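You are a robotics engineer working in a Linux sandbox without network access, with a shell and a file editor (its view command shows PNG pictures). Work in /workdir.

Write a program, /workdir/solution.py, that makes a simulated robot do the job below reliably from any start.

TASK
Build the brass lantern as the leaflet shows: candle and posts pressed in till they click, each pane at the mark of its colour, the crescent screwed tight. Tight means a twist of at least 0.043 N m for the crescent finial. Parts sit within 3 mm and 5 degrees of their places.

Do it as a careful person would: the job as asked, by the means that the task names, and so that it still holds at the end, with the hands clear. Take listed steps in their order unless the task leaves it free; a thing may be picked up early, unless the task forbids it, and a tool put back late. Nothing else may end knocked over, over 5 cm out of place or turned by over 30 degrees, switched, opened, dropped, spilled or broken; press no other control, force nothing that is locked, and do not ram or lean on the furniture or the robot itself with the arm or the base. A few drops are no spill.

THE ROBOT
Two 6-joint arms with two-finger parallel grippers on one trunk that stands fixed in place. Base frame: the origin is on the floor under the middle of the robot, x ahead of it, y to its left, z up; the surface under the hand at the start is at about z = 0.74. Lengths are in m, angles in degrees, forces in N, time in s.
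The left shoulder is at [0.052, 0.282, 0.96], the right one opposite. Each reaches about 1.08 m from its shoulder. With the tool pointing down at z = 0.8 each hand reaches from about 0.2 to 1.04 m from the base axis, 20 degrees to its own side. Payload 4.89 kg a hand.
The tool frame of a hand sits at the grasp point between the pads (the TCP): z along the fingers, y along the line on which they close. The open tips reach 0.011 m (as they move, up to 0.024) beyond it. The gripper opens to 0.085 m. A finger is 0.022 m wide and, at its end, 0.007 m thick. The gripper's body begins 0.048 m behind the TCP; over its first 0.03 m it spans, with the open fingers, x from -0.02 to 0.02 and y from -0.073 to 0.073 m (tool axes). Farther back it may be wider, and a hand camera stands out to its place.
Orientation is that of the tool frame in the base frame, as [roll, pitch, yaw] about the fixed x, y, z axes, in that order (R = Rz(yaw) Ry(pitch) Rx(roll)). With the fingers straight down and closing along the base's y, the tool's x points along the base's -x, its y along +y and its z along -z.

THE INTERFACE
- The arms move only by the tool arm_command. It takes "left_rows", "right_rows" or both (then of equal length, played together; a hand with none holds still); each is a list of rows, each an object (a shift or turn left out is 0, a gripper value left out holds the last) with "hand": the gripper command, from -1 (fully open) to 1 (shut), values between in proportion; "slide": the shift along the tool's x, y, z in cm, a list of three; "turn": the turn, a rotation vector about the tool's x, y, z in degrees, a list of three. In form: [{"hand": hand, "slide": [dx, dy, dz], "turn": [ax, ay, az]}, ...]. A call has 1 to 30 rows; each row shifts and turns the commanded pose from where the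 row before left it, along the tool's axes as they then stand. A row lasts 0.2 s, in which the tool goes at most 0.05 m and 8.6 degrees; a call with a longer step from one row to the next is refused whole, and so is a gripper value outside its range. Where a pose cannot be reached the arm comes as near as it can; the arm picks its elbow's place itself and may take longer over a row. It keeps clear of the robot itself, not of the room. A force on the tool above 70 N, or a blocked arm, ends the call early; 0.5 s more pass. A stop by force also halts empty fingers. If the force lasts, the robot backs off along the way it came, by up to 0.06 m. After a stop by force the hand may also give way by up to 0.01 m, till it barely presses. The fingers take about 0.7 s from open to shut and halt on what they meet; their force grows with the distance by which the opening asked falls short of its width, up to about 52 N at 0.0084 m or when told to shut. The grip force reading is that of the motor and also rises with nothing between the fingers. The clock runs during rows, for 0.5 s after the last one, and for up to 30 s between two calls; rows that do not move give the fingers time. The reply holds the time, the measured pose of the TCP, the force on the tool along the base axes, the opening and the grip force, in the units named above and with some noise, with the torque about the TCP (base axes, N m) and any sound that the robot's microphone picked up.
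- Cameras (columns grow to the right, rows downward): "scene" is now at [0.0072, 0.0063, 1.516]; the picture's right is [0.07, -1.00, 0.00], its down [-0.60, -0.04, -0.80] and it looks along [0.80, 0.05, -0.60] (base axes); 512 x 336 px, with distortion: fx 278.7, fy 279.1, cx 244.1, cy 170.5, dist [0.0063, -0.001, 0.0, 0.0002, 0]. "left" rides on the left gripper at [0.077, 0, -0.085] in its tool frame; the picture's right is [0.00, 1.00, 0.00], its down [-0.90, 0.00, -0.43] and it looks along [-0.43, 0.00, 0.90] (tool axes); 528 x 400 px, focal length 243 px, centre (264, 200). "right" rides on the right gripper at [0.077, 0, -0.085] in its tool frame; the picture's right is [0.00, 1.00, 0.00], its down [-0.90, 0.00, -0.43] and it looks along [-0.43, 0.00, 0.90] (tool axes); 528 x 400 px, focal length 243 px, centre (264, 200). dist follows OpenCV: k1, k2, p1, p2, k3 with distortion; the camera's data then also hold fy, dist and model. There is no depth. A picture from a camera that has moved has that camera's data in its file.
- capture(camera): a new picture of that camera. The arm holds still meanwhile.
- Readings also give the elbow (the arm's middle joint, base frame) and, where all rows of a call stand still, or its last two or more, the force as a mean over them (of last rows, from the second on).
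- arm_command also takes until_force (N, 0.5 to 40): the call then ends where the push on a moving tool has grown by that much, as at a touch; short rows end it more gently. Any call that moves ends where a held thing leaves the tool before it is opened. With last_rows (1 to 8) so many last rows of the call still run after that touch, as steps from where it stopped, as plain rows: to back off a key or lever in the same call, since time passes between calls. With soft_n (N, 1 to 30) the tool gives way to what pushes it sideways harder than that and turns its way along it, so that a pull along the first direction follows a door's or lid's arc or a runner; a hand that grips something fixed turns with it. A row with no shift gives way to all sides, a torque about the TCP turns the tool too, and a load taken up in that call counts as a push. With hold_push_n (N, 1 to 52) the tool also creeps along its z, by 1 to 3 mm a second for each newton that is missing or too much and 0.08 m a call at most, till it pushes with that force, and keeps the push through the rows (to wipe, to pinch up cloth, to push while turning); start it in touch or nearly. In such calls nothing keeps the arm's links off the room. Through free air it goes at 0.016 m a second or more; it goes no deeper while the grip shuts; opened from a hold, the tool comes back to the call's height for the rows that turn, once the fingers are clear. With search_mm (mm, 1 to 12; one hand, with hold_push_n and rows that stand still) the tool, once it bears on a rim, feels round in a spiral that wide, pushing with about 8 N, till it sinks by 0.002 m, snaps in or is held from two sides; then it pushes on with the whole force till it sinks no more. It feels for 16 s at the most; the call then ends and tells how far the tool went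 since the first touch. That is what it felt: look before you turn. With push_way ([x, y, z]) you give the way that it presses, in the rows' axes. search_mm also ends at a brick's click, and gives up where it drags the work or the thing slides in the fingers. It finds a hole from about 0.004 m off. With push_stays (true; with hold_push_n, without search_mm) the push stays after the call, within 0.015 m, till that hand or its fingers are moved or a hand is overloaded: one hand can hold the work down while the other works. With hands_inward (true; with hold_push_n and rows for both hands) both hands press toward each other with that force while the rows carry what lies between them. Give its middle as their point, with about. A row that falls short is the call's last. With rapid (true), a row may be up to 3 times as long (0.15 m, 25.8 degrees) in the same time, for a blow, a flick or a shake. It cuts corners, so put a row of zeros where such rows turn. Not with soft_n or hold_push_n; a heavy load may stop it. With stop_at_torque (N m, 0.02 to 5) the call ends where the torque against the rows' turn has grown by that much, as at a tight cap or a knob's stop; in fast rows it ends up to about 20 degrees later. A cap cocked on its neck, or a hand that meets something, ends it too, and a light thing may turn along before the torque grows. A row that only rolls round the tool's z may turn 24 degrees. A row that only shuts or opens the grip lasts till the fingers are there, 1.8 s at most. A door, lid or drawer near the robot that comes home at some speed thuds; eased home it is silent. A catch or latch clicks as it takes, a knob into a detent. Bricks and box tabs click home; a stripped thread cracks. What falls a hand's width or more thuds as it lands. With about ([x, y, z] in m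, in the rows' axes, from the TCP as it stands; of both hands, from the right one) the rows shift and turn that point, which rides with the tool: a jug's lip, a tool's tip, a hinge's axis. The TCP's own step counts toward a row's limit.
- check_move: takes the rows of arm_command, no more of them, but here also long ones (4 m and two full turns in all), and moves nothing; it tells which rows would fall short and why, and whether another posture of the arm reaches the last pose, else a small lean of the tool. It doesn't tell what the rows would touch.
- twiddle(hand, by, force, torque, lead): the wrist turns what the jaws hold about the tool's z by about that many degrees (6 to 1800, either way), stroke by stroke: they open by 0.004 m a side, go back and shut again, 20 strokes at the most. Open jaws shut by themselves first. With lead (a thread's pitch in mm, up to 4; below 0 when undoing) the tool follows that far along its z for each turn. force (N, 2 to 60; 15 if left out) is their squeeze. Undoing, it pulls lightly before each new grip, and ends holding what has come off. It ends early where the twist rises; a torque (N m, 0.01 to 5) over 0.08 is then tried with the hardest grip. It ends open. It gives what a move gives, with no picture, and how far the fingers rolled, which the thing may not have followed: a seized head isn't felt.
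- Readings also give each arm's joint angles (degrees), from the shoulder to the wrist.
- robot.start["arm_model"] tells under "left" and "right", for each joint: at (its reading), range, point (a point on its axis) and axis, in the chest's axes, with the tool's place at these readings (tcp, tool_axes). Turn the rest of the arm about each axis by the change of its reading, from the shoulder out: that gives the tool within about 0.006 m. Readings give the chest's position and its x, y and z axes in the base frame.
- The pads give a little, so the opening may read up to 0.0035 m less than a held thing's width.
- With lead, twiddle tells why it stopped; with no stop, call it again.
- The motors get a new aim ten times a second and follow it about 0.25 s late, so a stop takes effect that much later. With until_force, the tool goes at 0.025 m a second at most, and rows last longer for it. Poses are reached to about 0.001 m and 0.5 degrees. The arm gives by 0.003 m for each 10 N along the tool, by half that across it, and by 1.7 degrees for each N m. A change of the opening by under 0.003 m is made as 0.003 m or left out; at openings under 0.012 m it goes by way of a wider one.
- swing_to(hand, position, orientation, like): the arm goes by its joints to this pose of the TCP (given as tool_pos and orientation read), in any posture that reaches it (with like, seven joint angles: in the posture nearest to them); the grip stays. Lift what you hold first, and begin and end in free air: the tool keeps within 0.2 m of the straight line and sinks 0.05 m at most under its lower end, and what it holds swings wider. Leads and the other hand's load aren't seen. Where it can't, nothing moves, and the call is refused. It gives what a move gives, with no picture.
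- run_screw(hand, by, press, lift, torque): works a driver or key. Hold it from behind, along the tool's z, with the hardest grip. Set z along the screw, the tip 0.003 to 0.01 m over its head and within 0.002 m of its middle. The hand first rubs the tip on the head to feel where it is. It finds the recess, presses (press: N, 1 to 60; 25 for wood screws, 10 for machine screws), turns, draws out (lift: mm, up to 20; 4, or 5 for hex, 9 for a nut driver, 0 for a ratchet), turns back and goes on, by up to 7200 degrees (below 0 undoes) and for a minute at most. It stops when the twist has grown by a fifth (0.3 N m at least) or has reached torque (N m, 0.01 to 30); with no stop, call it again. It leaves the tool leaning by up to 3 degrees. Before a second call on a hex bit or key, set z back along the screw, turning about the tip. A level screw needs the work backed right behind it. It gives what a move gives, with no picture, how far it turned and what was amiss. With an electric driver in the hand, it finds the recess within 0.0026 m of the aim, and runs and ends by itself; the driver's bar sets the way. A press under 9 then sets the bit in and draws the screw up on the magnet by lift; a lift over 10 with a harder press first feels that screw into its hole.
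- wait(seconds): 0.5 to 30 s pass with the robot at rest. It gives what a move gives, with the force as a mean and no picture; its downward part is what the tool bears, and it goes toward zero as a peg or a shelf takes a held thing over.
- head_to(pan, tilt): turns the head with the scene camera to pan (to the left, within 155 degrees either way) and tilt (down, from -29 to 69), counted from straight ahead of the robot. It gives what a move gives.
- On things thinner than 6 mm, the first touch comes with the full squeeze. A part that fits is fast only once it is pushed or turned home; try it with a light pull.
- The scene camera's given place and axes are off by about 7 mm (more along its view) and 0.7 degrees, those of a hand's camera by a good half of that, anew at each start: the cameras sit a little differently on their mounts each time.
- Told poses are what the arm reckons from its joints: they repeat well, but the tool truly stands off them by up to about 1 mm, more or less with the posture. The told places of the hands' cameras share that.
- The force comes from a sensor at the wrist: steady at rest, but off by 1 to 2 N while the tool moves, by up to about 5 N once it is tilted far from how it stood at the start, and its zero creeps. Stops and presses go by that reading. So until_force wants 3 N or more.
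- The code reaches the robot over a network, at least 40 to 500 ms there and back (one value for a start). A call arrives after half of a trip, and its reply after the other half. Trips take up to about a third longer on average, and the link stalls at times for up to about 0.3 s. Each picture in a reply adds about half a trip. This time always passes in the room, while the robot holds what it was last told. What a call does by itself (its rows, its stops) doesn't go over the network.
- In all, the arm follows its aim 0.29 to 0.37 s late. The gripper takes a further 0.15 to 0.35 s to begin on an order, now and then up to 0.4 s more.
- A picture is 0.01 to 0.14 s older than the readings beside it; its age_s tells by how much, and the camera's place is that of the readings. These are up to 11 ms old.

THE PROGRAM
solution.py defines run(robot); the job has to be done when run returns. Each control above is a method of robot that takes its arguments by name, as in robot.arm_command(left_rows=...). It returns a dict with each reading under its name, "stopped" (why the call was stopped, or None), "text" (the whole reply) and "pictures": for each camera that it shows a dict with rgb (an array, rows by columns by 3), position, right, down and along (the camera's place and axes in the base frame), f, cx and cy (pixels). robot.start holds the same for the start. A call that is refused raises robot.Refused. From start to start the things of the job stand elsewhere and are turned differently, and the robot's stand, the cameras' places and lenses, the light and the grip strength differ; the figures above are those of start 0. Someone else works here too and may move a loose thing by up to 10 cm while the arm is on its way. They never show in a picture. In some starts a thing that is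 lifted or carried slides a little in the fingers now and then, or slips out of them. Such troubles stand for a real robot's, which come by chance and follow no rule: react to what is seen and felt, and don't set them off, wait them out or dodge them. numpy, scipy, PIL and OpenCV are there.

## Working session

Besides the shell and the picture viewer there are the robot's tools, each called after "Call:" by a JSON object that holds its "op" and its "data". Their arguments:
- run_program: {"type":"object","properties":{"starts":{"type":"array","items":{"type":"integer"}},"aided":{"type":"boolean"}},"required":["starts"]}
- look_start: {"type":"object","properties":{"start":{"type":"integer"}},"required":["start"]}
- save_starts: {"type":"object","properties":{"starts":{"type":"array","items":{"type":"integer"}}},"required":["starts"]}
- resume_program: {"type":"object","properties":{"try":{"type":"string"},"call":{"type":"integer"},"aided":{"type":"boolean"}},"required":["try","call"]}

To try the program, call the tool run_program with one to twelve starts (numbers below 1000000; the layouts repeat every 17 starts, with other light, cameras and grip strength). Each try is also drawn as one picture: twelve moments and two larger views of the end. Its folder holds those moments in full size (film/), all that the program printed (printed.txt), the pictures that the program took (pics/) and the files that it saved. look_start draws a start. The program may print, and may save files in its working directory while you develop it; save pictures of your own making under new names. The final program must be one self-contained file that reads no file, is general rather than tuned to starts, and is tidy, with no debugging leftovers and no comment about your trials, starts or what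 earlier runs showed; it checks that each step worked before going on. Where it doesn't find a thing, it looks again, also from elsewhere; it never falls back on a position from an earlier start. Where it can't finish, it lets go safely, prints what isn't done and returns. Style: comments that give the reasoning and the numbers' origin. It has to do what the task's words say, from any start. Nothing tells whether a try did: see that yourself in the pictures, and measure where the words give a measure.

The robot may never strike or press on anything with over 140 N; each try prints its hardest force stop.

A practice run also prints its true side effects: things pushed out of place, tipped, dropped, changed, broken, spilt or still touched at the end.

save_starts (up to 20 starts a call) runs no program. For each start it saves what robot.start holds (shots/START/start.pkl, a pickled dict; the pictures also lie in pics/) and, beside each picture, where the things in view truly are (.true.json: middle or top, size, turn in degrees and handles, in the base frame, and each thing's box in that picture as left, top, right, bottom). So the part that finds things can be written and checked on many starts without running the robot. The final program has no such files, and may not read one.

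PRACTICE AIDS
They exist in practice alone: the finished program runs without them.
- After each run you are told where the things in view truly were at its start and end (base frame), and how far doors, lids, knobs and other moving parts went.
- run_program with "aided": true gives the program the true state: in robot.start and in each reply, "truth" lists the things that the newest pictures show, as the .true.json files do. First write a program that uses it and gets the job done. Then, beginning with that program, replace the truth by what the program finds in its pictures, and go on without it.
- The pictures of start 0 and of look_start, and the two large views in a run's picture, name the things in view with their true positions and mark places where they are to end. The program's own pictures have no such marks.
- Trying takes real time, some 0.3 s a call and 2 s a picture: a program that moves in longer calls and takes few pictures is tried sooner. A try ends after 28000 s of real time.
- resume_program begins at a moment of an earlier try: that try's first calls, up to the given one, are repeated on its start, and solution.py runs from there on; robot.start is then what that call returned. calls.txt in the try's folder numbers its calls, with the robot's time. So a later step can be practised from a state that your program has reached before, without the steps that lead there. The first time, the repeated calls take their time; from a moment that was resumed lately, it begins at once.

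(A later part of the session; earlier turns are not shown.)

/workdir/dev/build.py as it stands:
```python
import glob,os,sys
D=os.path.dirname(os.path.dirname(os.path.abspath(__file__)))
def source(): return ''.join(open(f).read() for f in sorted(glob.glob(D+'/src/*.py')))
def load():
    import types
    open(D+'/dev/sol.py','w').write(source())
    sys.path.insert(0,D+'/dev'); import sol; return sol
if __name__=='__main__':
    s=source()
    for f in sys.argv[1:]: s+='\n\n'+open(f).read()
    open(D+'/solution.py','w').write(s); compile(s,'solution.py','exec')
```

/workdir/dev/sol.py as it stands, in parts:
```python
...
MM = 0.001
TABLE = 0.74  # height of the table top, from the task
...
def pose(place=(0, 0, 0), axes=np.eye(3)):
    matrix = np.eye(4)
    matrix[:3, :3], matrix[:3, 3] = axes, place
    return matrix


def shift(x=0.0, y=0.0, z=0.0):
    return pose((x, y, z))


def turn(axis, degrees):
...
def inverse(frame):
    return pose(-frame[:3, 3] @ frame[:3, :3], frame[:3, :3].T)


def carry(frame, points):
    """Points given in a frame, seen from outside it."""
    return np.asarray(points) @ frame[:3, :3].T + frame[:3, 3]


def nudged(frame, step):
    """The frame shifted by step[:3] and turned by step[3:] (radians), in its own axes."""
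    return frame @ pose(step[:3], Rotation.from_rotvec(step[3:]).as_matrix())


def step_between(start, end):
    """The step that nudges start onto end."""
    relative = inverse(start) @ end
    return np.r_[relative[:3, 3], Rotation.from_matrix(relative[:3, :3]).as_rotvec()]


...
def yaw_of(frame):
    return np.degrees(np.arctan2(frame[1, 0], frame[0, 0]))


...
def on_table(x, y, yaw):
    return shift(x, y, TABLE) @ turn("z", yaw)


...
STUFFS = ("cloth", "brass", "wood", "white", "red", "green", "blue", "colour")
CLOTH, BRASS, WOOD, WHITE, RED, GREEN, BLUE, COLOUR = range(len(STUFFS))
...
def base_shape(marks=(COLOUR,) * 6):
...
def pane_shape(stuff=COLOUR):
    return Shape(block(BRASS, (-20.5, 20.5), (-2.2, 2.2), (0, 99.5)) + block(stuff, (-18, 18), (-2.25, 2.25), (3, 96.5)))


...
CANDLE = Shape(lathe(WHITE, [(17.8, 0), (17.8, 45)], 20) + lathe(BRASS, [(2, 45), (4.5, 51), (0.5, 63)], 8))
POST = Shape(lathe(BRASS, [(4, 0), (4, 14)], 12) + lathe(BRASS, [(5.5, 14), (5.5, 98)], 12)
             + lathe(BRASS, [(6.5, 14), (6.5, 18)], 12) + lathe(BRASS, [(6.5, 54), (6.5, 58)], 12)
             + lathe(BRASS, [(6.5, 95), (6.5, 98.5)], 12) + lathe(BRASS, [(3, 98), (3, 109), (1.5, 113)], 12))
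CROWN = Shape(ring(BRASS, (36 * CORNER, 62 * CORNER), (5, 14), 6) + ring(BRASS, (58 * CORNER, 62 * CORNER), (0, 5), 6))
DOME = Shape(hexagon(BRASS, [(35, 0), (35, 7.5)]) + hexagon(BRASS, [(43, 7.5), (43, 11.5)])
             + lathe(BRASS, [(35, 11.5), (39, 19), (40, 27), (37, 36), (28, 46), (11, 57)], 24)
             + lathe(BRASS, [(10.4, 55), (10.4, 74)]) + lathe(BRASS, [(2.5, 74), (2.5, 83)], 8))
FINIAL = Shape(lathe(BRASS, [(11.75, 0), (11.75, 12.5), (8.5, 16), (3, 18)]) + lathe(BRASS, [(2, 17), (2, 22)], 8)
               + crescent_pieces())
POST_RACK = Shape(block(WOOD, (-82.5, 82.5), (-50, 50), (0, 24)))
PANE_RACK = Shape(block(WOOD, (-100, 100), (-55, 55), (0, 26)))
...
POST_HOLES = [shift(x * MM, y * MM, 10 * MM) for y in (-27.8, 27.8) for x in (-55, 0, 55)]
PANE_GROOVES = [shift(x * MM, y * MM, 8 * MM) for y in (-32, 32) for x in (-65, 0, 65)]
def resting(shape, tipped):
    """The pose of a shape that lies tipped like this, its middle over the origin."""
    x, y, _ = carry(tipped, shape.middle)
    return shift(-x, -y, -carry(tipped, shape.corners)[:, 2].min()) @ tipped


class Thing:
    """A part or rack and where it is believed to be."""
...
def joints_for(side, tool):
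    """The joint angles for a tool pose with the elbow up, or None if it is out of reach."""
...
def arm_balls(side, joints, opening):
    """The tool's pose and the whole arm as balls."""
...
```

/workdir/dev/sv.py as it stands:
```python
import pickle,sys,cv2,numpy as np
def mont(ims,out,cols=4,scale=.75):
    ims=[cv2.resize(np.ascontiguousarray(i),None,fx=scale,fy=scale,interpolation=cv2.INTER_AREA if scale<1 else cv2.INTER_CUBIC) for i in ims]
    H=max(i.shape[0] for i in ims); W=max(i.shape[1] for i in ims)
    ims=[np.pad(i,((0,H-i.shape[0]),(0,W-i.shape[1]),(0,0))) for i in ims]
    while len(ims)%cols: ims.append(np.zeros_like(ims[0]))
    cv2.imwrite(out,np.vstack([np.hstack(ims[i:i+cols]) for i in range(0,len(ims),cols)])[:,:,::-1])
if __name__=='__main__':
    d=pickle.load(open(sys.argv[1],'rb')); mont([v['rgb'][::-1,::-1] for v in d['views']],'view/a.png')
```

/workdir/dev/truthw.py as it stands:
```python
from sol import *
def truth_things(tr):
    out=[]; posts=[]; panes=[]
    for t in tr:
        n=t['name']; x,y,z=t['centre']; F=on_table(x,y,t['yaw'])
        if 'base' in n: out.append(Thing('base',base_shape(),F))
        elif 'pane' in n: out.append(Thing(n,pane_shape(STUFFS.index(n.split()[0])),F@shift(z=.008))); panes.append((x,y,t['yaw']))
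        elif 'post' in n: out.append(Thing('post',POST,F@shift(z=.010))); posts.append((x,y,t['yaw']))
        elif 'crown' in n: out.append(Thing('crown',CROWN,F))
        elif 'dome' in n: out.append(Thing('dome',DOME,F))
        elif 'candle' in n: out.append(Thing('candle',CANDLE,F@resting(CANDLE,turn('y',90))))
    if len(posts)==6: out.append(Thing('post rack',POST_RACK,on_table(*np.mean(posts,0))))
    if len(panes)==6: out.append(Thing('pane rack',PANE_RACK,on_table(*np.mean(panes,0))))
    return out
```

View /workdir/view/a.png

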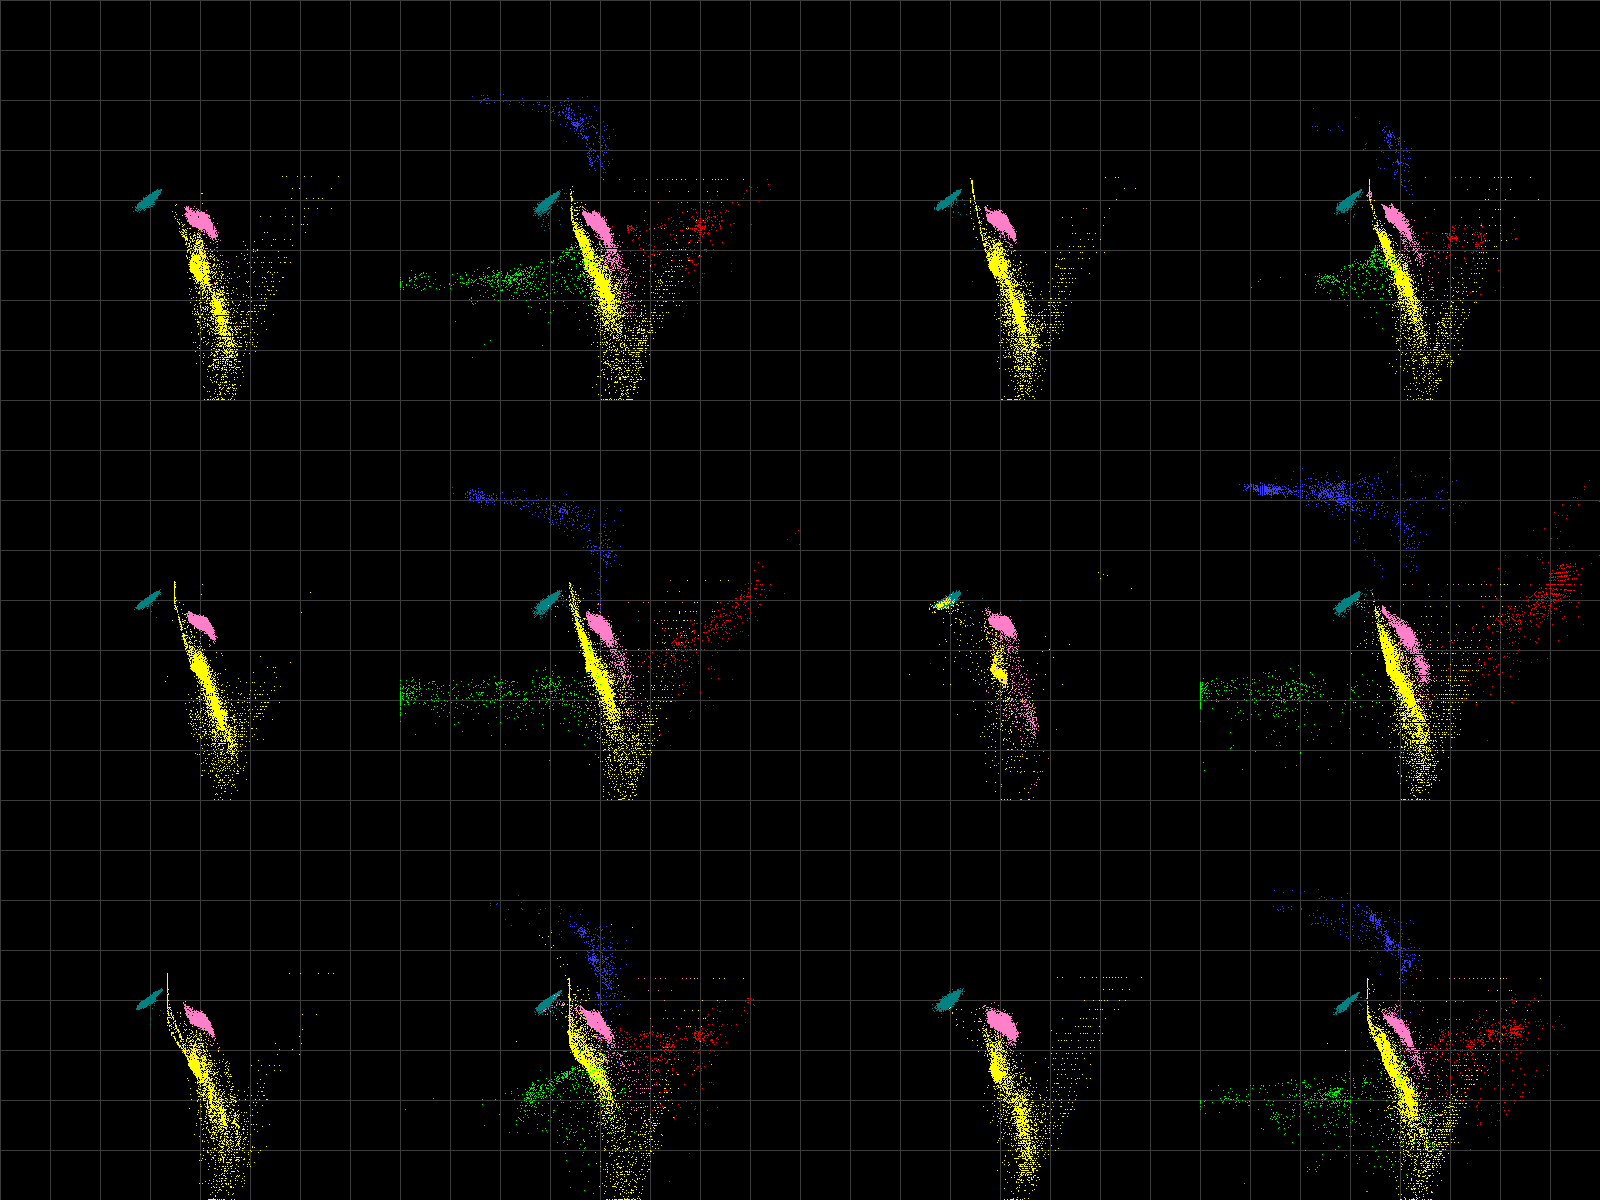

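```bash
cd /workdir; cat > src/c_vision.py <<'EOF'


# ---------------------------------------------------------------------------------------------
# Seeing: colours, outlines, and fitting the solids to them
# ---------------------------------------------------------------------------------------------

FOCAL, CENTRE = 243.0, np.array([264.0, 200.0])  # the hand cameras, from the task
MOUNT = shift(0.077, 0, -0.085) @ turn("y", -25.5) @ turn("z", 90)  # camera axes: right, down, along


def ramp(value, none, full):
    return np.clip((value - none) / (full - none), 0, 1)


def hues(rgb):
    """Log ratios red to green and blue to green, which shade hardly changes. The 8 calms dark pixels."""
    logs = np.log(rgb + np.float32(8))
    return logs[..., 0] - logs[..., 1], logs[..., 2] - logs[..., 1]


class Eye:
    """What is particular to one hand camera: how it sits on the tool and its colour cast."""

    def __init__(self, rgb):
        self.mount = MOUNT
        u, v = hues(rgb.astype(np.float32))
        cloth = (u + v < -0.25) & (u < -0.05) & (v < 0) & (rgb[..., 1] > 40)
        self.cloth_hue = (np.median(u[cloth]), np.median(v[cloth])) if cloth.mean() > 0.05 else (-0.22, -0.21)

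    def likeness(self, rgb):
        """For each pixel and stuff, 0 to 1. Hues count from the cloth's, which takes the colour cast out:
        grey then lies at (0.22, 0.2), wood near (0.5, -0.2), brass from (0.3, -0.2) to (0.7, -2)."""
        u, v = hues(rgb)
        u, v, light = u - self.cloth_hue[0], v - self.cloth_hue[1], rgb.max(-1)
        warm, lit = u - v, ramp(light, 25, 45)
        cloth = (ramp(abs(warm), 0.3, 0.15) * ramp(u + v, 0.36, 0.24) * ramp(u + v, -0.9, -0.6)
                 * ramp(light, 10, 22) * ramp(light, 215, 190))
        red = ramp(u + 0.4 * v, 0.5, 0.75) * lit
        green = ramp(u + v, -0.35, -0.6) * ramp(u, 0.15, -0.05) * lit
        blue = ramp(v, 0.3, 0.48) * lit
        yellow = ramp(warm, 0.25, 0.55) * ramp(u, -0.05, 0.15) * (1 - 0.8 * red)
        woody = ramp(u + 0.4 * v, 0.26, 0.36) * ramp(v, -1.2, -0.8)
        brass = np.maximum(yellow * (1 - 0.7 * woody), 0.8 * ramp(light, 220, 245) * (1 - woody))  # it may glare white
        white = ramp(u, 0.1, 0.18) * ramp(warm, 0.6, 0.4) * ramp(light, 45, 80) * (1 - blue)
        return np.stack([cloth, brass, yellow * woody, white, red, green, blue, np.max([red, green, blue], 0)]).astype(np.float32)


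def sample(image, pixels):
    """The image at fractional pixels (an array ... x 2 with two leading axes); 0 outside."""
    return cv2.remap(image, np.ascontiguousarray(pixels, np.float32), None, cv2.INTER_LINEAR)


class View:
    """One picture, with the tool's pose and the robot's bulk at that moment."""

    def __init__(self, eye, rgb, tool, balls):
        self.eye, self.tool, self.balls = eye, tool, balls
        rgb = cv2.GaussianBlur(rgb.astype(np.float32), (0, 0), 0.6)
        self.like = eye.likeness(rgb)
        self.light = rgb.mean(-1)
        # Shiny brass is full of light and dark bands, so edges are taken mostly from the colour.
        self.tone = rgb - 0.8 * self.light[..., None]
        self.robot_depth = self._robot_depth()

    @property
    def camera(self):
        return self.tool @ self.eye.mount

    def _robot_depth(self):
        depth = np.full(self.light.shape, np.inf, np.float32)
        centres = carry(inverse(self.camera), self.balls[:, :3])
        for k in np.argsort(-centres[:, 2]):
            centre, radius = centres[k], self.balls[k, 3] + 1.5 * MM
            if centre[2] > 1.3 * radius:
                scale = FOCAL / centre[2]
                stretch = np.linalg.norm(centre) / centre[2]
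                cv2.ellipse(depth, (tuple(centre[:2] * scale + CENTRE), (2 * radius * scale * stretch, 2 * radius * scale),
                                    np.degrees(np.arctan2(centre[1], centre[0]))), float(centre[2] - radius), -1)
        return depth

    def project(self, points, camera=None):
        """Pixels and depths of points in the base frame."""
        local = carry(inverse(self.camera if camera is None else camera), points)
        return local[..., :2] / np.maximum(local[..., 2:], 1e-3) * FOCAL + CENTRE, local[..., 2]

    def shows(self, pixels, depth, border=4):
        """Whether points lie in the picture and in front of the robot."""
        size = np.array(self.light.shape[::-1])
        index = np.clip(pixels, 0, size - 1).astype(int)
        inside = np.all((pixels > border) & (pixels < size - 1 - border), -1) & (depth > 0.05)
        return inside & (self.robot_depth[index[..., 1], index[..., 0]] > depth)

    def cast(self, things, pixels, camera=None):
        """Depth, stuff and index of the first of the things at each pixel."""
        camera = self.camera if camera is None else camera
        rays = np.c_[(pixels - CENTRE) / FOCAL, np.ones(len(pixels))]
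        depth, stuff, owner = np.full(len(rays), np.inf), np.full(len(rays), CLOTH), np.full(len(rays), -1)
        for index, thing in enumerate(things):
            local = inverse(thing.frame) @ camera
            hit, hit_stuff = thing.shape.cast(local[:3, 3], rays @ local[:3, :3].T)
            first = hit < depth
            depth[first], stuff[first], owner[first] = hit[first], hit_stuff[first], index
        return depth, stuff, owner

    def faces(self, thing, things):
        """For pixels where the thing should show: the stuff expected there, and their likeness to each stuff."""
        pixels, _ = self.project(carry(thing.frame, thing.shape.skin[::len(thing.shape.skin) // 700 + 1]))
        depth, stuff, owner = self.cast(things, pixels)
        seen = (owner == things.index(thing)) & self.shows(pixels, depth)
        index = pixels[seen].round().astype(int)
        return stuff[seen], self.like[:, index[:, 1], index[:, 0]]


class Outline:
    """Points on a thing's edges at which this view should show a change of stuff."""

    def __init__(self, view, camera, thing, things):
        shape, local = thing.shape, inverse(thing.frame) @ camera
        start, end, one, other = shape.edges.transpose(1, 0, 2)
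        facing = [((local[:3, 3] - start) * normal).sum(1) > 0 for normal in (one, other)]
        rim = facing[0] != facing[1]
        start, end, outward, stuff = start[rim], end[rim], (one + other)[rim], shape.stuffs[shape.edge_piece[rim]]

        def project(points):
            return view.project(points, local)

        # One point to every 3 pixels; the golden ratio spreads the remainders over short edges.
        lengths = np.minimum(np.linalg.norm(project(end)[0] - project(start)[0], axis=1), 300)
        counts = (lengths / 3 + np.arange(len(lengths)) * 0.618 % 1).astype(int)
        edge = np.repeat(np.arange(len(counts)), counts)
        share = (np.arange(len(edge)) - (np.cumsum(counts) - counts)[edge] + 0.5) / counts[edge]
        points = start[edge] + share[:, None] * (end - start)[edge]
        pixels, depth = project(points)
        run = project(points + 0.01 * (end - start)[edge])[0] - pixels
        normals = run[:, ::-1] * [1, -1] / (np.linalg.norm(run, axis=1, keepdims=True) + 1e-12)
        normals *= np.sign(((project(points + 1e-4 * outward[edge])[0] - pixels) * normals).sum(1))[:, None]
        keep = view.shows(pixels + 2 * normals, depth) & view.shows(pixels - 2 * normals, depth)
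        points, pixels, depth, normals, stuff = points[keep], pixels[keep], depth[keep], normals[keep], stuff[edge][keep]
        probes = np.vstack([pixels + offset * normals for offset in (-1.2, 0.3, 1.8)])
        hit, hit_stuff, owner = (a.reshape(3, -1) for a in view.cast(things, probes, camera))
        keep = ((owner[0] == things.index(thing)) & (hit_stuff[0] == stuff) & (hit[1] > depth - 3 * MM)
                & (hit_stuff[1] != stuff) & (hit_stuff[2] != stuff) & (hit[2] > depth - 12 * MM))
        self.thing, self.points, self.pixels, self.normals = thing, points[keep], pixels[keep], normals[keep]
        self.inside, self.outside = stuff[keep], hit_stuff[2][keep]

    def scan(self, view, span):
        """Along each point's normal: offsets (pixels), the colour change there, and how well it suits the edge."""
        offsets = np.arange(-span - 1.5, span + 1.6, 0.5)
        pixels = self.pixels[:, None] + offsets[:, None] * self.normals[:, None]
        tone, light = sample(view.tone, pixels), sample(view.light, pixels)
        like = np.array([sample(layer, pixels) for layer in view.like])
        rows = np.arange(len(pixels))
        inside, outside = like[self.inside, rows], like[self.outside, rows]
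        outside = np.maximum(outside, 0.6 * (1 - inside))  # the room, the robot or a shadow may lie behind
        change = np.linalg.norm(tone[:, 5:-1] - tone[:, 1:-5], axis=-1)
        contrast = np.tanh(change / (0.3 * light[:, 3:-3] + 10))
        return offsets[3:-3], change, contrast * (0.15 + 0.85 * inside[:, :-6]) * (0.15 + 0.85 * outside[:, 6:])


def best_slide(scans, normals, span):
    """The shift in the picture that lays the most points on suitable edges."""
    offsets, suit = scans[0][0], np.vstack([scan[2] for scan in scans])
    steps = np.arange(-int(span), int(span) + 1)
    slides = np.array([(a, b) for a in steps for b in steps if np.hypot(a, b) <= span])
    index = ((slides @ normals.T - offsets[0]) * 2).round().astype(int).clip(0, len(offsets) - 1)
    score = suit[np.arange(len(normals)), index].sum(1)
    return slides[np.argmax(score * (1 - 0.2 * (slides ** 2).sum(1) / span ** 2))]


def pick_edges(scan, expected, width):
    """The best edge near the expected offset for each point, to a fraction of a pixel, and its weight."""
    offsets, change, suit = scan
    best = (suit * np.exp(-0.5 * ((offsets - expected[:, None]) / width) ** 2)).argmax(1)
    near = change * (abs(offsets - offsets[best][:, None]) < 1.6)
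    peak = np.maximum(near - 0.6 * near.max(1, keepdims=True), 0) + 1e-9 * (near > 0)
    return peak @ offsets / (peak.sum(1) + 1e-12), ramp(suit[np.arange(len(best)), best], 0.12, 0.5)


class Guess:
    """Things that move as one, and by how much they may be off: mm along and degrees about the axes of a pivot."""

    def __init__(self, things, spread, pivot=None):
        self.things, self.frames = things, [thing.frame for thing in things]
        self.pivot = shift(*things[0].middle) if pivot is None else pivot
        self.spread = np.r_[np.array(spread[:3]) * MM, np.radians(spread[3:])] + 1e-6
        self.points = 0  # after a fit: how many outline points should show,
        self.support = 0.0  # and which share of them lies on an edge

    def place(self, step):
        move = nudged(self.pivot, step) @ inverse(self.pivot)
        for thing, frame in zip(self.things, self.frames):
            thing.frame = move @ frame

    def undo(self):
        self.place(np.zeros(6))


def fit(guesses, views, things, span=8, mount_spread=(0, 0), view_spread=None):
    """Moves the guesses until their outlines lie on the pictures' edges (robust least squares).

    span is how far off they may appear, in pixels. With mount_spread (mm, degrees) the cameras' seats are
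    fitted too. view_spread gives for each view by how many mm its told pose may be off."""
    def spread(mm, degrees):
        return np.repeat([mm * MM, np.radians(degrees)], 3) + 1e-6

    eyes = list(dict.fromkeys(view.eye for view in views))
    mounts = [eye.mount for eye in eyes]
    view_spread = [0.5] * len(views) if view_spread is None else view_spread
    spreads = np.array([guess.spread for guess in guesses] + [spread(*mount_spread)] * len(eyes)
                       + [spread(mm, 0.1 * mm) for mm in view_spread])
    steps = np.zeros_like(spreads)

    def camera(v):
        e = eyes.index(views[v].eye)
        return nudged(views[v].tool @ nudged(mounts[e], steps[len(guesses) + e]), steps[v - len(views)])

    for stage, width in enumerate((3, 2, 1.3, 1)):
        reach = span if stage == 0 else span / 2 if stage == 1 else 0
        matches = []
        for g, guess in enumerate(guesses):
            for v, view in enumerate(views):
                outlines = [Outline(view, camera(v), thing, things) for thing in guess.things]
                outlines = [outline for outline in outlines if len(outline.points)]
                if not outlines:
                    continue
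                scans = [outline.scan(view, np.ceil(reach + 2 * width)) for outline in outlines]
                normals = np.vstack([outline.normals for outline in outlines])
                slide = best_slide(scans, normals, reach) if reach and len(normals) > 15 else np.zeros(2)
                for outline, scan in zip(outlines, scans):
                    offset, weight = pick_edges(scan, outline.normals @ slide, width)
                    matches.append((g, v, outline, outline.pixels + offset[:, None] * outline.normals, weight))
        for softness in (4 * width, width, 0.6 * width, 0.6 * width):
            hessian = np.diag(spreads.ravel() ** -2.0)
            gradient = steps.ravel() * spreads.ravel() ** -2.0
            tally = np.zeros((len(guesses), 2))
            for g, v, outline, found, weight in matches:
                seat, pivot = camera(v), nudged(guesses[g].pivot, steps[g])
                world = carry(outline.thing.frame, outline.points)
                local = carry(inverse(seat), world)
                miss = ((local[:, :2] / local[:, 2:] * FOCAL + CENTRE - found) * outline.normals).sum(1)
                slope = FOCAL / local[:, 2:] * np.c_[outline.normals, -(outline.normals * local[:, :2]).sum(1) / local[:, 2]]
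                own = slope @ seat[:3, :3].T @ pivot[:3, :3]
                by_camera = -np.c_[slope, np.cross(local, slope)]
                jacobian = np.c_[own, np.cross(carry(inverse(pivot), world), own), by_camera, by_camera]
                blocks = [g, len(guesses) + eyes.index(views[v].eye), len(steps) - len(views) + v]
                columns = (6 * np.array(blocks)[:, None] + np.arange(6)).ravel()
                trust = weight / (1 + (miss / softness) ** 2)  # one point counts as good to about a pixel
                hessian[np.ix_(columns, columns)] += jacobian.T @ (jacobian * trust[:, None])
                gradient[columns] += jacobian.T @ (miss * trust)
                tally[g] += len(miss), weight @ ramp(abs(miss), 1.8, 0.8)
            steps -= np.linalg.solve(hessian, gradient).reshape(-1, 6)
            for guess, step in zip(guesses, steps):
                guess.place(step)
    for guess, (points, agreeing) in zip(guesses, tally):
        guess.points, guess.support = int(points), agreeing / max(points, 1)
    if mount_spread[0]:
        for e, eye in enumerate(eyes):
            eye.mount = nudged(mounts[e], steps[len(guesses) + e])


class TableMap:
    """The views laid over the table at chosen heights. A surface looks alike in all views at its own height,
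    and a place is empty if any view sees the cloth through it."""

    CELL, LAYER, PAD = 3 * MM, 8 * MM, 50
    XS, YS = np.arange(0.45, 1.3, CELL), np.arange(-0.7, 0.7, CELL)  # all that the arms can reach

    def __init__(self, views):
        self.views, self.layers = views, {}

    def layer(self, level):
        """Each stuff's mean likeness over the views; for the cloth the greatest."""
        if level not in self.layers:
            points = np.stack(np.broadcast_arrays(self.XS[:, None], self.YS, TABLE + level * self.LAYER), -1)
            total, count = np.zeros((len(STUFFS), *points.shape[:2]), np.float32), 0
            for view in self.views:
                pixels, depth = view.project(points)
                shown = view.shows(pixels, depth) & (depth < 0.65)
                pixels[~shown] = -9
                like = np.array([sample(layer, pixels) for layer in view.like])
                total[CLOTH] = np.maximum(total[CLOTH], like[CLOTH])
                total[1:] += like[1:]
                count = count + shown
            total[1:] /= np.maximum(count, min(2, len(self.views)))
            self.layers[level] = np.pad(total, ((0, 0), (self.PAD,) * 2, (self.PAD,) * 2))
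        return self.layers[level]

    def distance_to(self, things):
        """For each cell, how far it lies from the nearest of the things, seen from above."""
        free = np.ones((len(self.XS), len(self.YS)), np.uint8)
        for thing in things:
            cells = ((carry(thing.frame, thing.shape.skin)[:, :2] - [self.XS[0], self.YS[0]]) / self.CELL).round().astype(int)
            free[cells[:, 0].clip(0, len(self.XS) - 1), cells[:, 1].clip(0, len(self.YS) - 1)] = 0
        return cv2.distanceTransform(free, cv2.DIST_L2, 5) * self.CELL

    def search(self, layout, period, known, count=3):
        """The best few (score, pose on the table) for a layout, a list of (shape, pose over the table).
        period is the turn after which it looks the same; known things are not searched again."""
        probes = self._probes(layout)
        best, best_yaw = np.zeros((len(self.XS), len(self.YS)), np.float32), np.zeros((len(self.XS), len(self.YS)))
        for yaw in np.arange(0, period, 6 if period < 360 else 12):
            score = 1
            for stuff, points in probes.items():
                cells = (carry(turn("z", yaw), points) / [self.CELL, self.CELL, self.LAYER]).round().astype(int)
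                total = sum(self.layer(level)[stuff, i + self.PAD:, j + self.PAD:][:len(self.XS), :len(self.YS)]
                            for i, j, level in cells)
                score = score * (total / len(cells)) ** (1 / len(probes))
            best_yaw[score > best] = yaw
            best = np.maximum(best, score)
        best[self.distance_to(known) < 8 * MM] = 0
        peaks = []
        for _ in range(count):
            i, j = np.unravel_index(best.argmax(), best.shape)
            peaks.append((best[i, j], on_table(self.XS[i], self.YS[j], best_yaw[i, j])))
            best[max(i - 8, 0):i + 9, max(j - 8, 0):j + 9] = 0
        return peaks

    @staticmethod
    def _probes(layout):
        """For each stuff, some points of it that show from above; for the cloth, a margin round the layout."""
        pick = np.random.default_rng(0)
        skin = np.vstack([carry(frame, shape.skin) for shape, frame in layout])
        points, stuffs = [], []
        for yaw in range(0, 360, 60):
            origin = carry(turn("z", yaw), [0.25, 0, 0.4])
            rays = pick.choice(skin, 300) - origin
            hits = [shape.cast(carry(inverse(frame), origin), rays @ frame[:3, :3]) for shape, frame in layout]
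            depth, stuff = np.array(hits).transpose(1, 0, 2)
            first = (depth.argmin(0), np.arange(len(rays)))
            met = np.isfinite(depth[first])
            points.append(origin + rays[met] * depth[first][met, None])
            stuffs.append(stuff[first][met].astype(int))
        points, stuffs = np.vstack(points), np.concatenate(stuffs)
        probes = {stuff: pick.choice(points[stuffs == stuff], 50) for stuff in set(stuffs) if (stuffs == stuff).mean() > 0.05}
        around = pick.uniform(skin.min(0) - 0.015, skin.max(0) + 0.015, (4000, 3)) * [1, 1, 0]
        distance = cKDTree(skin[:, :2]).query(around[:, :2])[0]
        return {**probes, CLOTH: around[(distance > 7 * MM) & (distance < 15 * MM)][:50]}
EOF
cd dev; cat > off.py <<'EOF'
import build,pickle,glob,time,sys; build.load()
from sol import *
from truthw import *
from sv import mont
np.set_printoptions(precision=2,suppress=True,linewidth=170)
SIDE={'right':1,'left':-1}
def survey_views(f):
    d=pickle.load(open(f,'rb')); eyes={v['h']:Eye(v['rgb']) for v in d['views'][:2]}; V=[]
    for v in d['views']:
        s=SIDE[v['h']]; T=pose(v['p'],v['R']); O=pose(*v['other'])
        V.append(View(eyes[v['h']],v['rgb'],T,np.vstack([arm_balls(s,joints_for(s,T),v['w'])[1],arm_balls(-s,joints_for(-s,O),.085)[1]]))); V[-1].rgb=v['rgb']
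    return V,eyes,d['truth']
def overlay(view,things,which=None,scale=3,crop=None,mask=False):
    im=cv2.resize(view.rgb,None,fx=scale,fy=scale,interpolation=cv2.INTER_CUBIC); P=[]
    if mask:
        m=cv2.resize(np.isfinite(view.robot_depth).astype(np.uint8),None,fx=scale,fy=scale,interpolation=cv2.INTER_NEAREST); im[m>cv2.erode(m,np.ones((3,3)))]=(255,0,255)
    for t in which or things:
        o=Outline(view,view.camera,t,things)
        if not len(o.points): continue
        off,w=pick_edges(o.scan(view,3),np.zeros(len(o.points)),1); P.append(o.pixels)
        for p,a,b in zip(o.pixels,off,w):
            q=((p+.5)*scale-.5).round().astype(int); im[q[1]:q[1]+2,q[0]:q[0]+2]=(255,255,255) if b>.5 and abs(a)<1 else (0,255,255) if b>.5 else (255,0,255)
    if crop and P:
        P=np.vstack(P); c=(P.min(0)+P.max(0))/2; lo=(np.clip(c-crop,0,np.array([528,400])-2*crop)*scale).astype(int); im=im[lo[1]:lo[1]+2*crop*scale,lo[0]:lo[0]+2*crop*scale]
    return im[::-1,::-1]
def classes(view):
    col=np.array([(0,70,70),(255,220,0),(255,128,200),(255,255,255),(255,0,0),(0,255,0),(60,60,255)],np.float32)
    return np.clip(np.einsum('khw,kc->hwc',view.like[:7],col),0,255).astype(np.uint8)[::-1,::-1]
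LAY={'base':([(base_shape(),np.eye(4))],60),'post rack':([(POST_RACK,np.eye(4))]+[(POST,h) for h in POST_HOLES],180),'pane rack':([(PANE_RACK,np.eye(4))]+[(pane_shape(),h) for h in PANE_GROOVES],180),
 'crown':([(CROWN,np.eye(4))],60),'dome':([(DOME,np.eye(4))],60),'candle':([(CANDLE,resting(CANDLE,turn('y',90)))],360),'finial':([(FINIAL,resting(FINIAL,turn('x',-105)))],360)}
EOF
cat > t1.py <<'EOF'
from off import *
V,eyes,tr=survey_views('../runs/016_start20/survey.pkl'); W=truth_things(tr)
t=time.time(); M=TableMap(V)
for n,(l,p) in LAY.items():
    print(n,[(round(float(s),2),f[:2,3].round(3).tolist(),round(yaw_of(f))) for s,f in M.search(l,p,[])],time.time()-t)
mont([overlay(V[i],W,scale=1,mask=True) for i in (4,6,12)]+[classes(V[i]) for i in (4,6,12)],'../view/a.png',3,1)
EOF
python t1.py
```

```text
base [(0.75, [0.918, -0.181], 24), (0.47, [0.891, -0.181], 0), (0.47, [0.909, -0.505], 36)] 0.7695398330688477
post rack [(0.78, [0.807, 0.131], 90), (0.62, [0.78, 0.14], 66), (0.6, [0.804, 0.08], 84)] 2.8091561794281006
pane rack [(0.53, [0.897, -0.451], 66), (0.47, [0.87, -0.445], 60), (0.44, [0.915, -0.502], 156)] 3.213106632232666
crown [(0.89, [0.99, 0.035], 36), (0.72, [0.918, -0.184], 18), (0.69, [0.981, 0.008], 0)] 3.250401496887207
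dome [(0.85, [1.05, -0.124], 0), (0.77, [0.975, 0.053], 54), (0.75, [0.969, 0.011], 0)] 3.2872679233551025
candle [(0.92, [0.693, -0.091], -120), (0.9, [1.116, -0.019], -120), (0.89, [1.107, -0.379], -84)] 3.3779520988464355
finial [(0.92, [1.035, 0.062], -96), (0.91, [0.936, 0.023], 12), (0.91, [0.981, 0.071], 144)] 3.470656633377075
```

View /workdir/view/a.png

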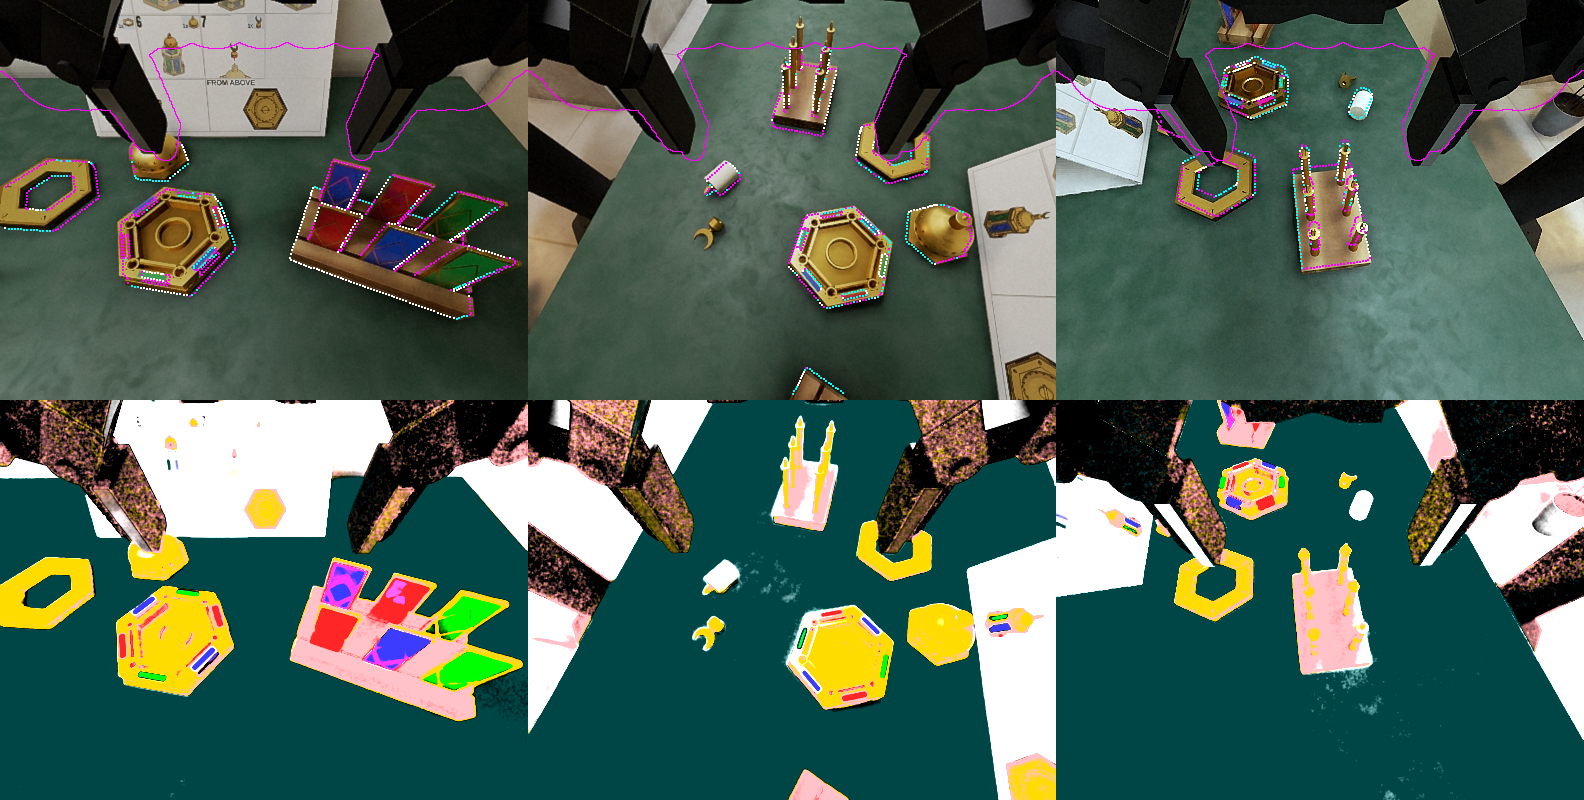

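```bash
cd /workdir; python - <<'EOF'
s=open('src/c_vision.py').read()
s=s.replace("score = score * (total / len(cells)) ** (1 / len(probes))","score = score * (total / len(cells)) ** (2 if stuff == CLOTH else 1 / (len(probes) - 1))")
open('src/c_vision.py','w').write(s)
EOF
cd dev; cat > t1.py <<'EOF'
from off import *
for f in sorted(glob.glob('../runs/016*/survey.pkl')):
    V,eyes,tr=survey_views(f); W=truth_things(tr); t=time.time(); M=TableMap(V); known=[]; G={}
    print(f)
    for n,(l,p) in LAY.items():
        if n=='candle':
            gs=[Guess(g,(5,5,0,0,0,4)) for g in G.values()]; fit(gs,V,known,8,(4,.5)); M=TableMap(V)
            print('  support',[round(g.support,2) for g in gs],[np.r_[step_between(MOUNT,e.mount)[:3]*1e3,np.degrees(step_between(MOUNT,e.mount)[3:])] for e in eyes.values()])
        pk=M.search(l,p,known); F=pk[0][1]
        G[n]=[Thing(n,sh,F@fr) for sh,fr in l]; known+=G[n]
        print('  ',n,np.array([s for s,_ in pk]),end='')
        if n in('candle','finial'):
            g=Guess(G[n],(5,5,0,0,0,10)); fit([g],V,known,5); print(round(g.support,2),G[n][0].middle*1e3,end='')
    print('\n  time',time.time()-t)
    for n,g in G.items():
        w=[x for x in W if x.name==n]
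        if w: 
            p=LAY[n][1]; a=g[0].frame; b=w[0].frame
            dy=yaw_of(a@turn('y',-90))-yaw_of(b@turn('y',-90)) if n=='candle' else yaw_of(a)-yaw_of(b)
            print('  ',n,(g[0].middle-w[0].middle)[:2]*1e3,round((dy+p/2)%p-p/2,1),end='')
    print()
    if '20' in f: mont([overlay(V[i],known,scale=2) for i in (4,6,12,11)],'../view/a.png',2,.75)
EOF
python t1.py
```

```text
../runs/016_start17/survey.pkl
   base [0.71 0.25 0.24]   post rack [0.74 0.4  0.39]   pane rack [0.5  0.26 0.25]   crown [0.92 0.39 0.37]   dome [0.79 0.51 0.48]  support [np.float64(0.76), np.float64(0.7), np.float64(0.71), np.float64(0.94), np.float64(0.89)] [array([-0.53,  0.16, -2.01,  0.1 ,  0.07,  0.09]), array([ 1.49,  2.46,  0.9 ,  0.57, -0.26, -0.36])]
   candle [0.93 0.68 0.68]0.78 [814.99 108.24 757.8 ]   finial [0.75 0.48 0.39]0.74 [ 672.34 -224.68  748.35]
  time 6.262991189956665
   base [ 0.64 -0.2 ] 0.0   post rack [0.   1.07] 0.4   pane rack [ 0.15 -0.61] 0.2   crown [0.59 0.35] 0.2   dome [ 0.23 -0.58] -0.8   candle [13.99 11.24] 179.7
../runs/016_start18/survey.pkl
   base [0.75 0.26 0.24]   post rack [0.72 0.37 0.37]   pane rack [0.52 0.26 0.25]   crown [0.87 0.34 0.32]   dome [0.79 0.47 0.47]  support [np.float64(0.75), np.float64(0.68), np.float64(0.66), np.float64(0.9), np.float64(0.79)] [array([ 0.32,  2.44, -2.34,  0.07,  0.08,  0.36]), array([ 1.51, -1.61,  0.44, -0.16, -0.2 , -0.26])]
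   candle [0.96 0.67 0.65]0.71 [761.71 154.19 757.8 ]   finial [0.64 0.45 0.38]0.66 [683.49  81.36 748.35]
  time 6.250202178955078
   base [ 0.97 -0.1 ] 0.4   post rack [0.39 1.51] -0.2   pane rack [ 0.63 -0.78] 0.1   crown [1.09 0.4 ] -0.4   dome [ 1.34 -0.82] 0.3   candle [-16.29   8.19] 179.7
../runs/016_start19/survey.pkl
   base [0.74 0.24 0.24]   post rack [0.65 0.4  0.38]   pane rack [0.43 0.24 0.23]   crown [0.76 0.34 0.32]   dome [0.72 0.44 0.4 ]  support [np.float64(0.7), np.float64(0.66), np.float64(0.65), np.float64(0.91), np.float64(0.71)] [array([ 1.61,  4.14, -5.82, -0.16, -0.13,  0.37]), array([-1.99, -0.6 , -6.18, -0.04, -0.19,  0.02])]
   candle [0.96 0.78 0.68]0.74 [854.31 180.34 757.8 ]   finial [0.75 0.53 0.39]0.68 [676.02 -87.09 748.35]
  time 6.060972213745117
   base [ 1.28 -0.03] 0.4   post rack [1.  1.6] 0.3   pane rack [ 0.93 -0.72] -0.3   crown [2.18 0.14] -0.1   dome [ 1.27 -0.39] 5.6   candle [-0.69 18.34] 179.8
../runs/016_start20/survey.pkl
   base [0.65 0.25 0.23]   post rack [0.69 0.41 0.39]   pane rack [0.24 0.22 0.21]   crown [0.8  0.42 0.41]   dome [0.69 0.57 0.51]  support [np.float64(0.78), np.float64(0.78), np.float64(0.72), np.float64(0.9), np.float64(0.7)] [array([-0.41,  5.19,  6.06, -0.22,  0.06,  0.11]), array([-4.18,  0.99,  6.15,  0.59,  0.3 , -0.08])]
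   candle [0.9  0.74 0.71]0.83 [696.2  -98.26 757.8 ]   finial [0.62 0.46 0.37]0.64 [ 705.34 -185.97  748.35]
  time 6.021571159362793
   base [ 0.97 -0.91] -0.3   post rack [-0.13  0.91] 0.2   pane rack [ 0.13 -1.17] 0.3   crown [0.15 0.13] 0.5   dome [ 0.57 -0.89] -4.8   candle [-0.8  -0.26] -0.1
../runs/016_start21/survey.pkl
   base [0.67 0.24 0.22]   post rack [0.69 0.38 0.35]   pane rack [0.44 0.24 0.24]   crown [0.81 0.34 0.33]   dome [0.79 0.48 0.44]  support [np.float64(0.69), np.float64(0.63), np.float64(0.66), np.float64(0.9), np.float64(0.73)] [array([-4.46,  1.47,  0.78, -0.12,  0.28,  0.26]), array([ 4.99, -1.82, -9.33, -0.18, -0.36,  0.34])]
   candle [0.9  0.67 0.65]0.77 [806.13 119.5  757.8 ]   finial [0.82 0.61 0.42]0.77 [1006.95 -207.39  748.35]
  time 6.109244346618652
   base [ 0.71 -0.23] -0.1   post rack [0.59 1.14] -0.6   pane rack [-0.2  -0.32] 0.4   crown [0.91 0.41] 0.2   dome [ 0.29 -0.17] -8.0   candle [17.13  5.5 ] -179.9
../runs/016_start22/survey.pkl
   base [0.64 0.28 0.24]   post rack [0.71 0.41 0.41]   pane rack [0.42 0.25 0.24]   crown [0.83 0.34 0.32]   dome [0.58 0.47 0.45]  support [np.float64(0.76), np.float64(0.66), np.float64(0.69), np.float64(0.89), np.float64(0.87)] [array([ 2.33,  3.76, -5.91,  0.34,  0.44,  0.02]), array([-0.32,  4.52,  2.48,  0.17, -0.3 , -0.09])]
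   candle [0.95 0.67 0.65]0.87 [873.37  64.75 757.8 ]   finial [0.81 0.5  0.37]0.82 [ 832.78 -218.99  748.35]
  time 5.804133892059326
   base [ 0.25 -0.5 ] -0.0   post rack [0.51 1.2 ] -0.3   pane rack [-0.22 -1.11] -0.1   crown [1.28 1.06] -0.3   dome [ 0.03 -1.4 ] -1.1   candle [ 0.37 -0.25] -0.1
```

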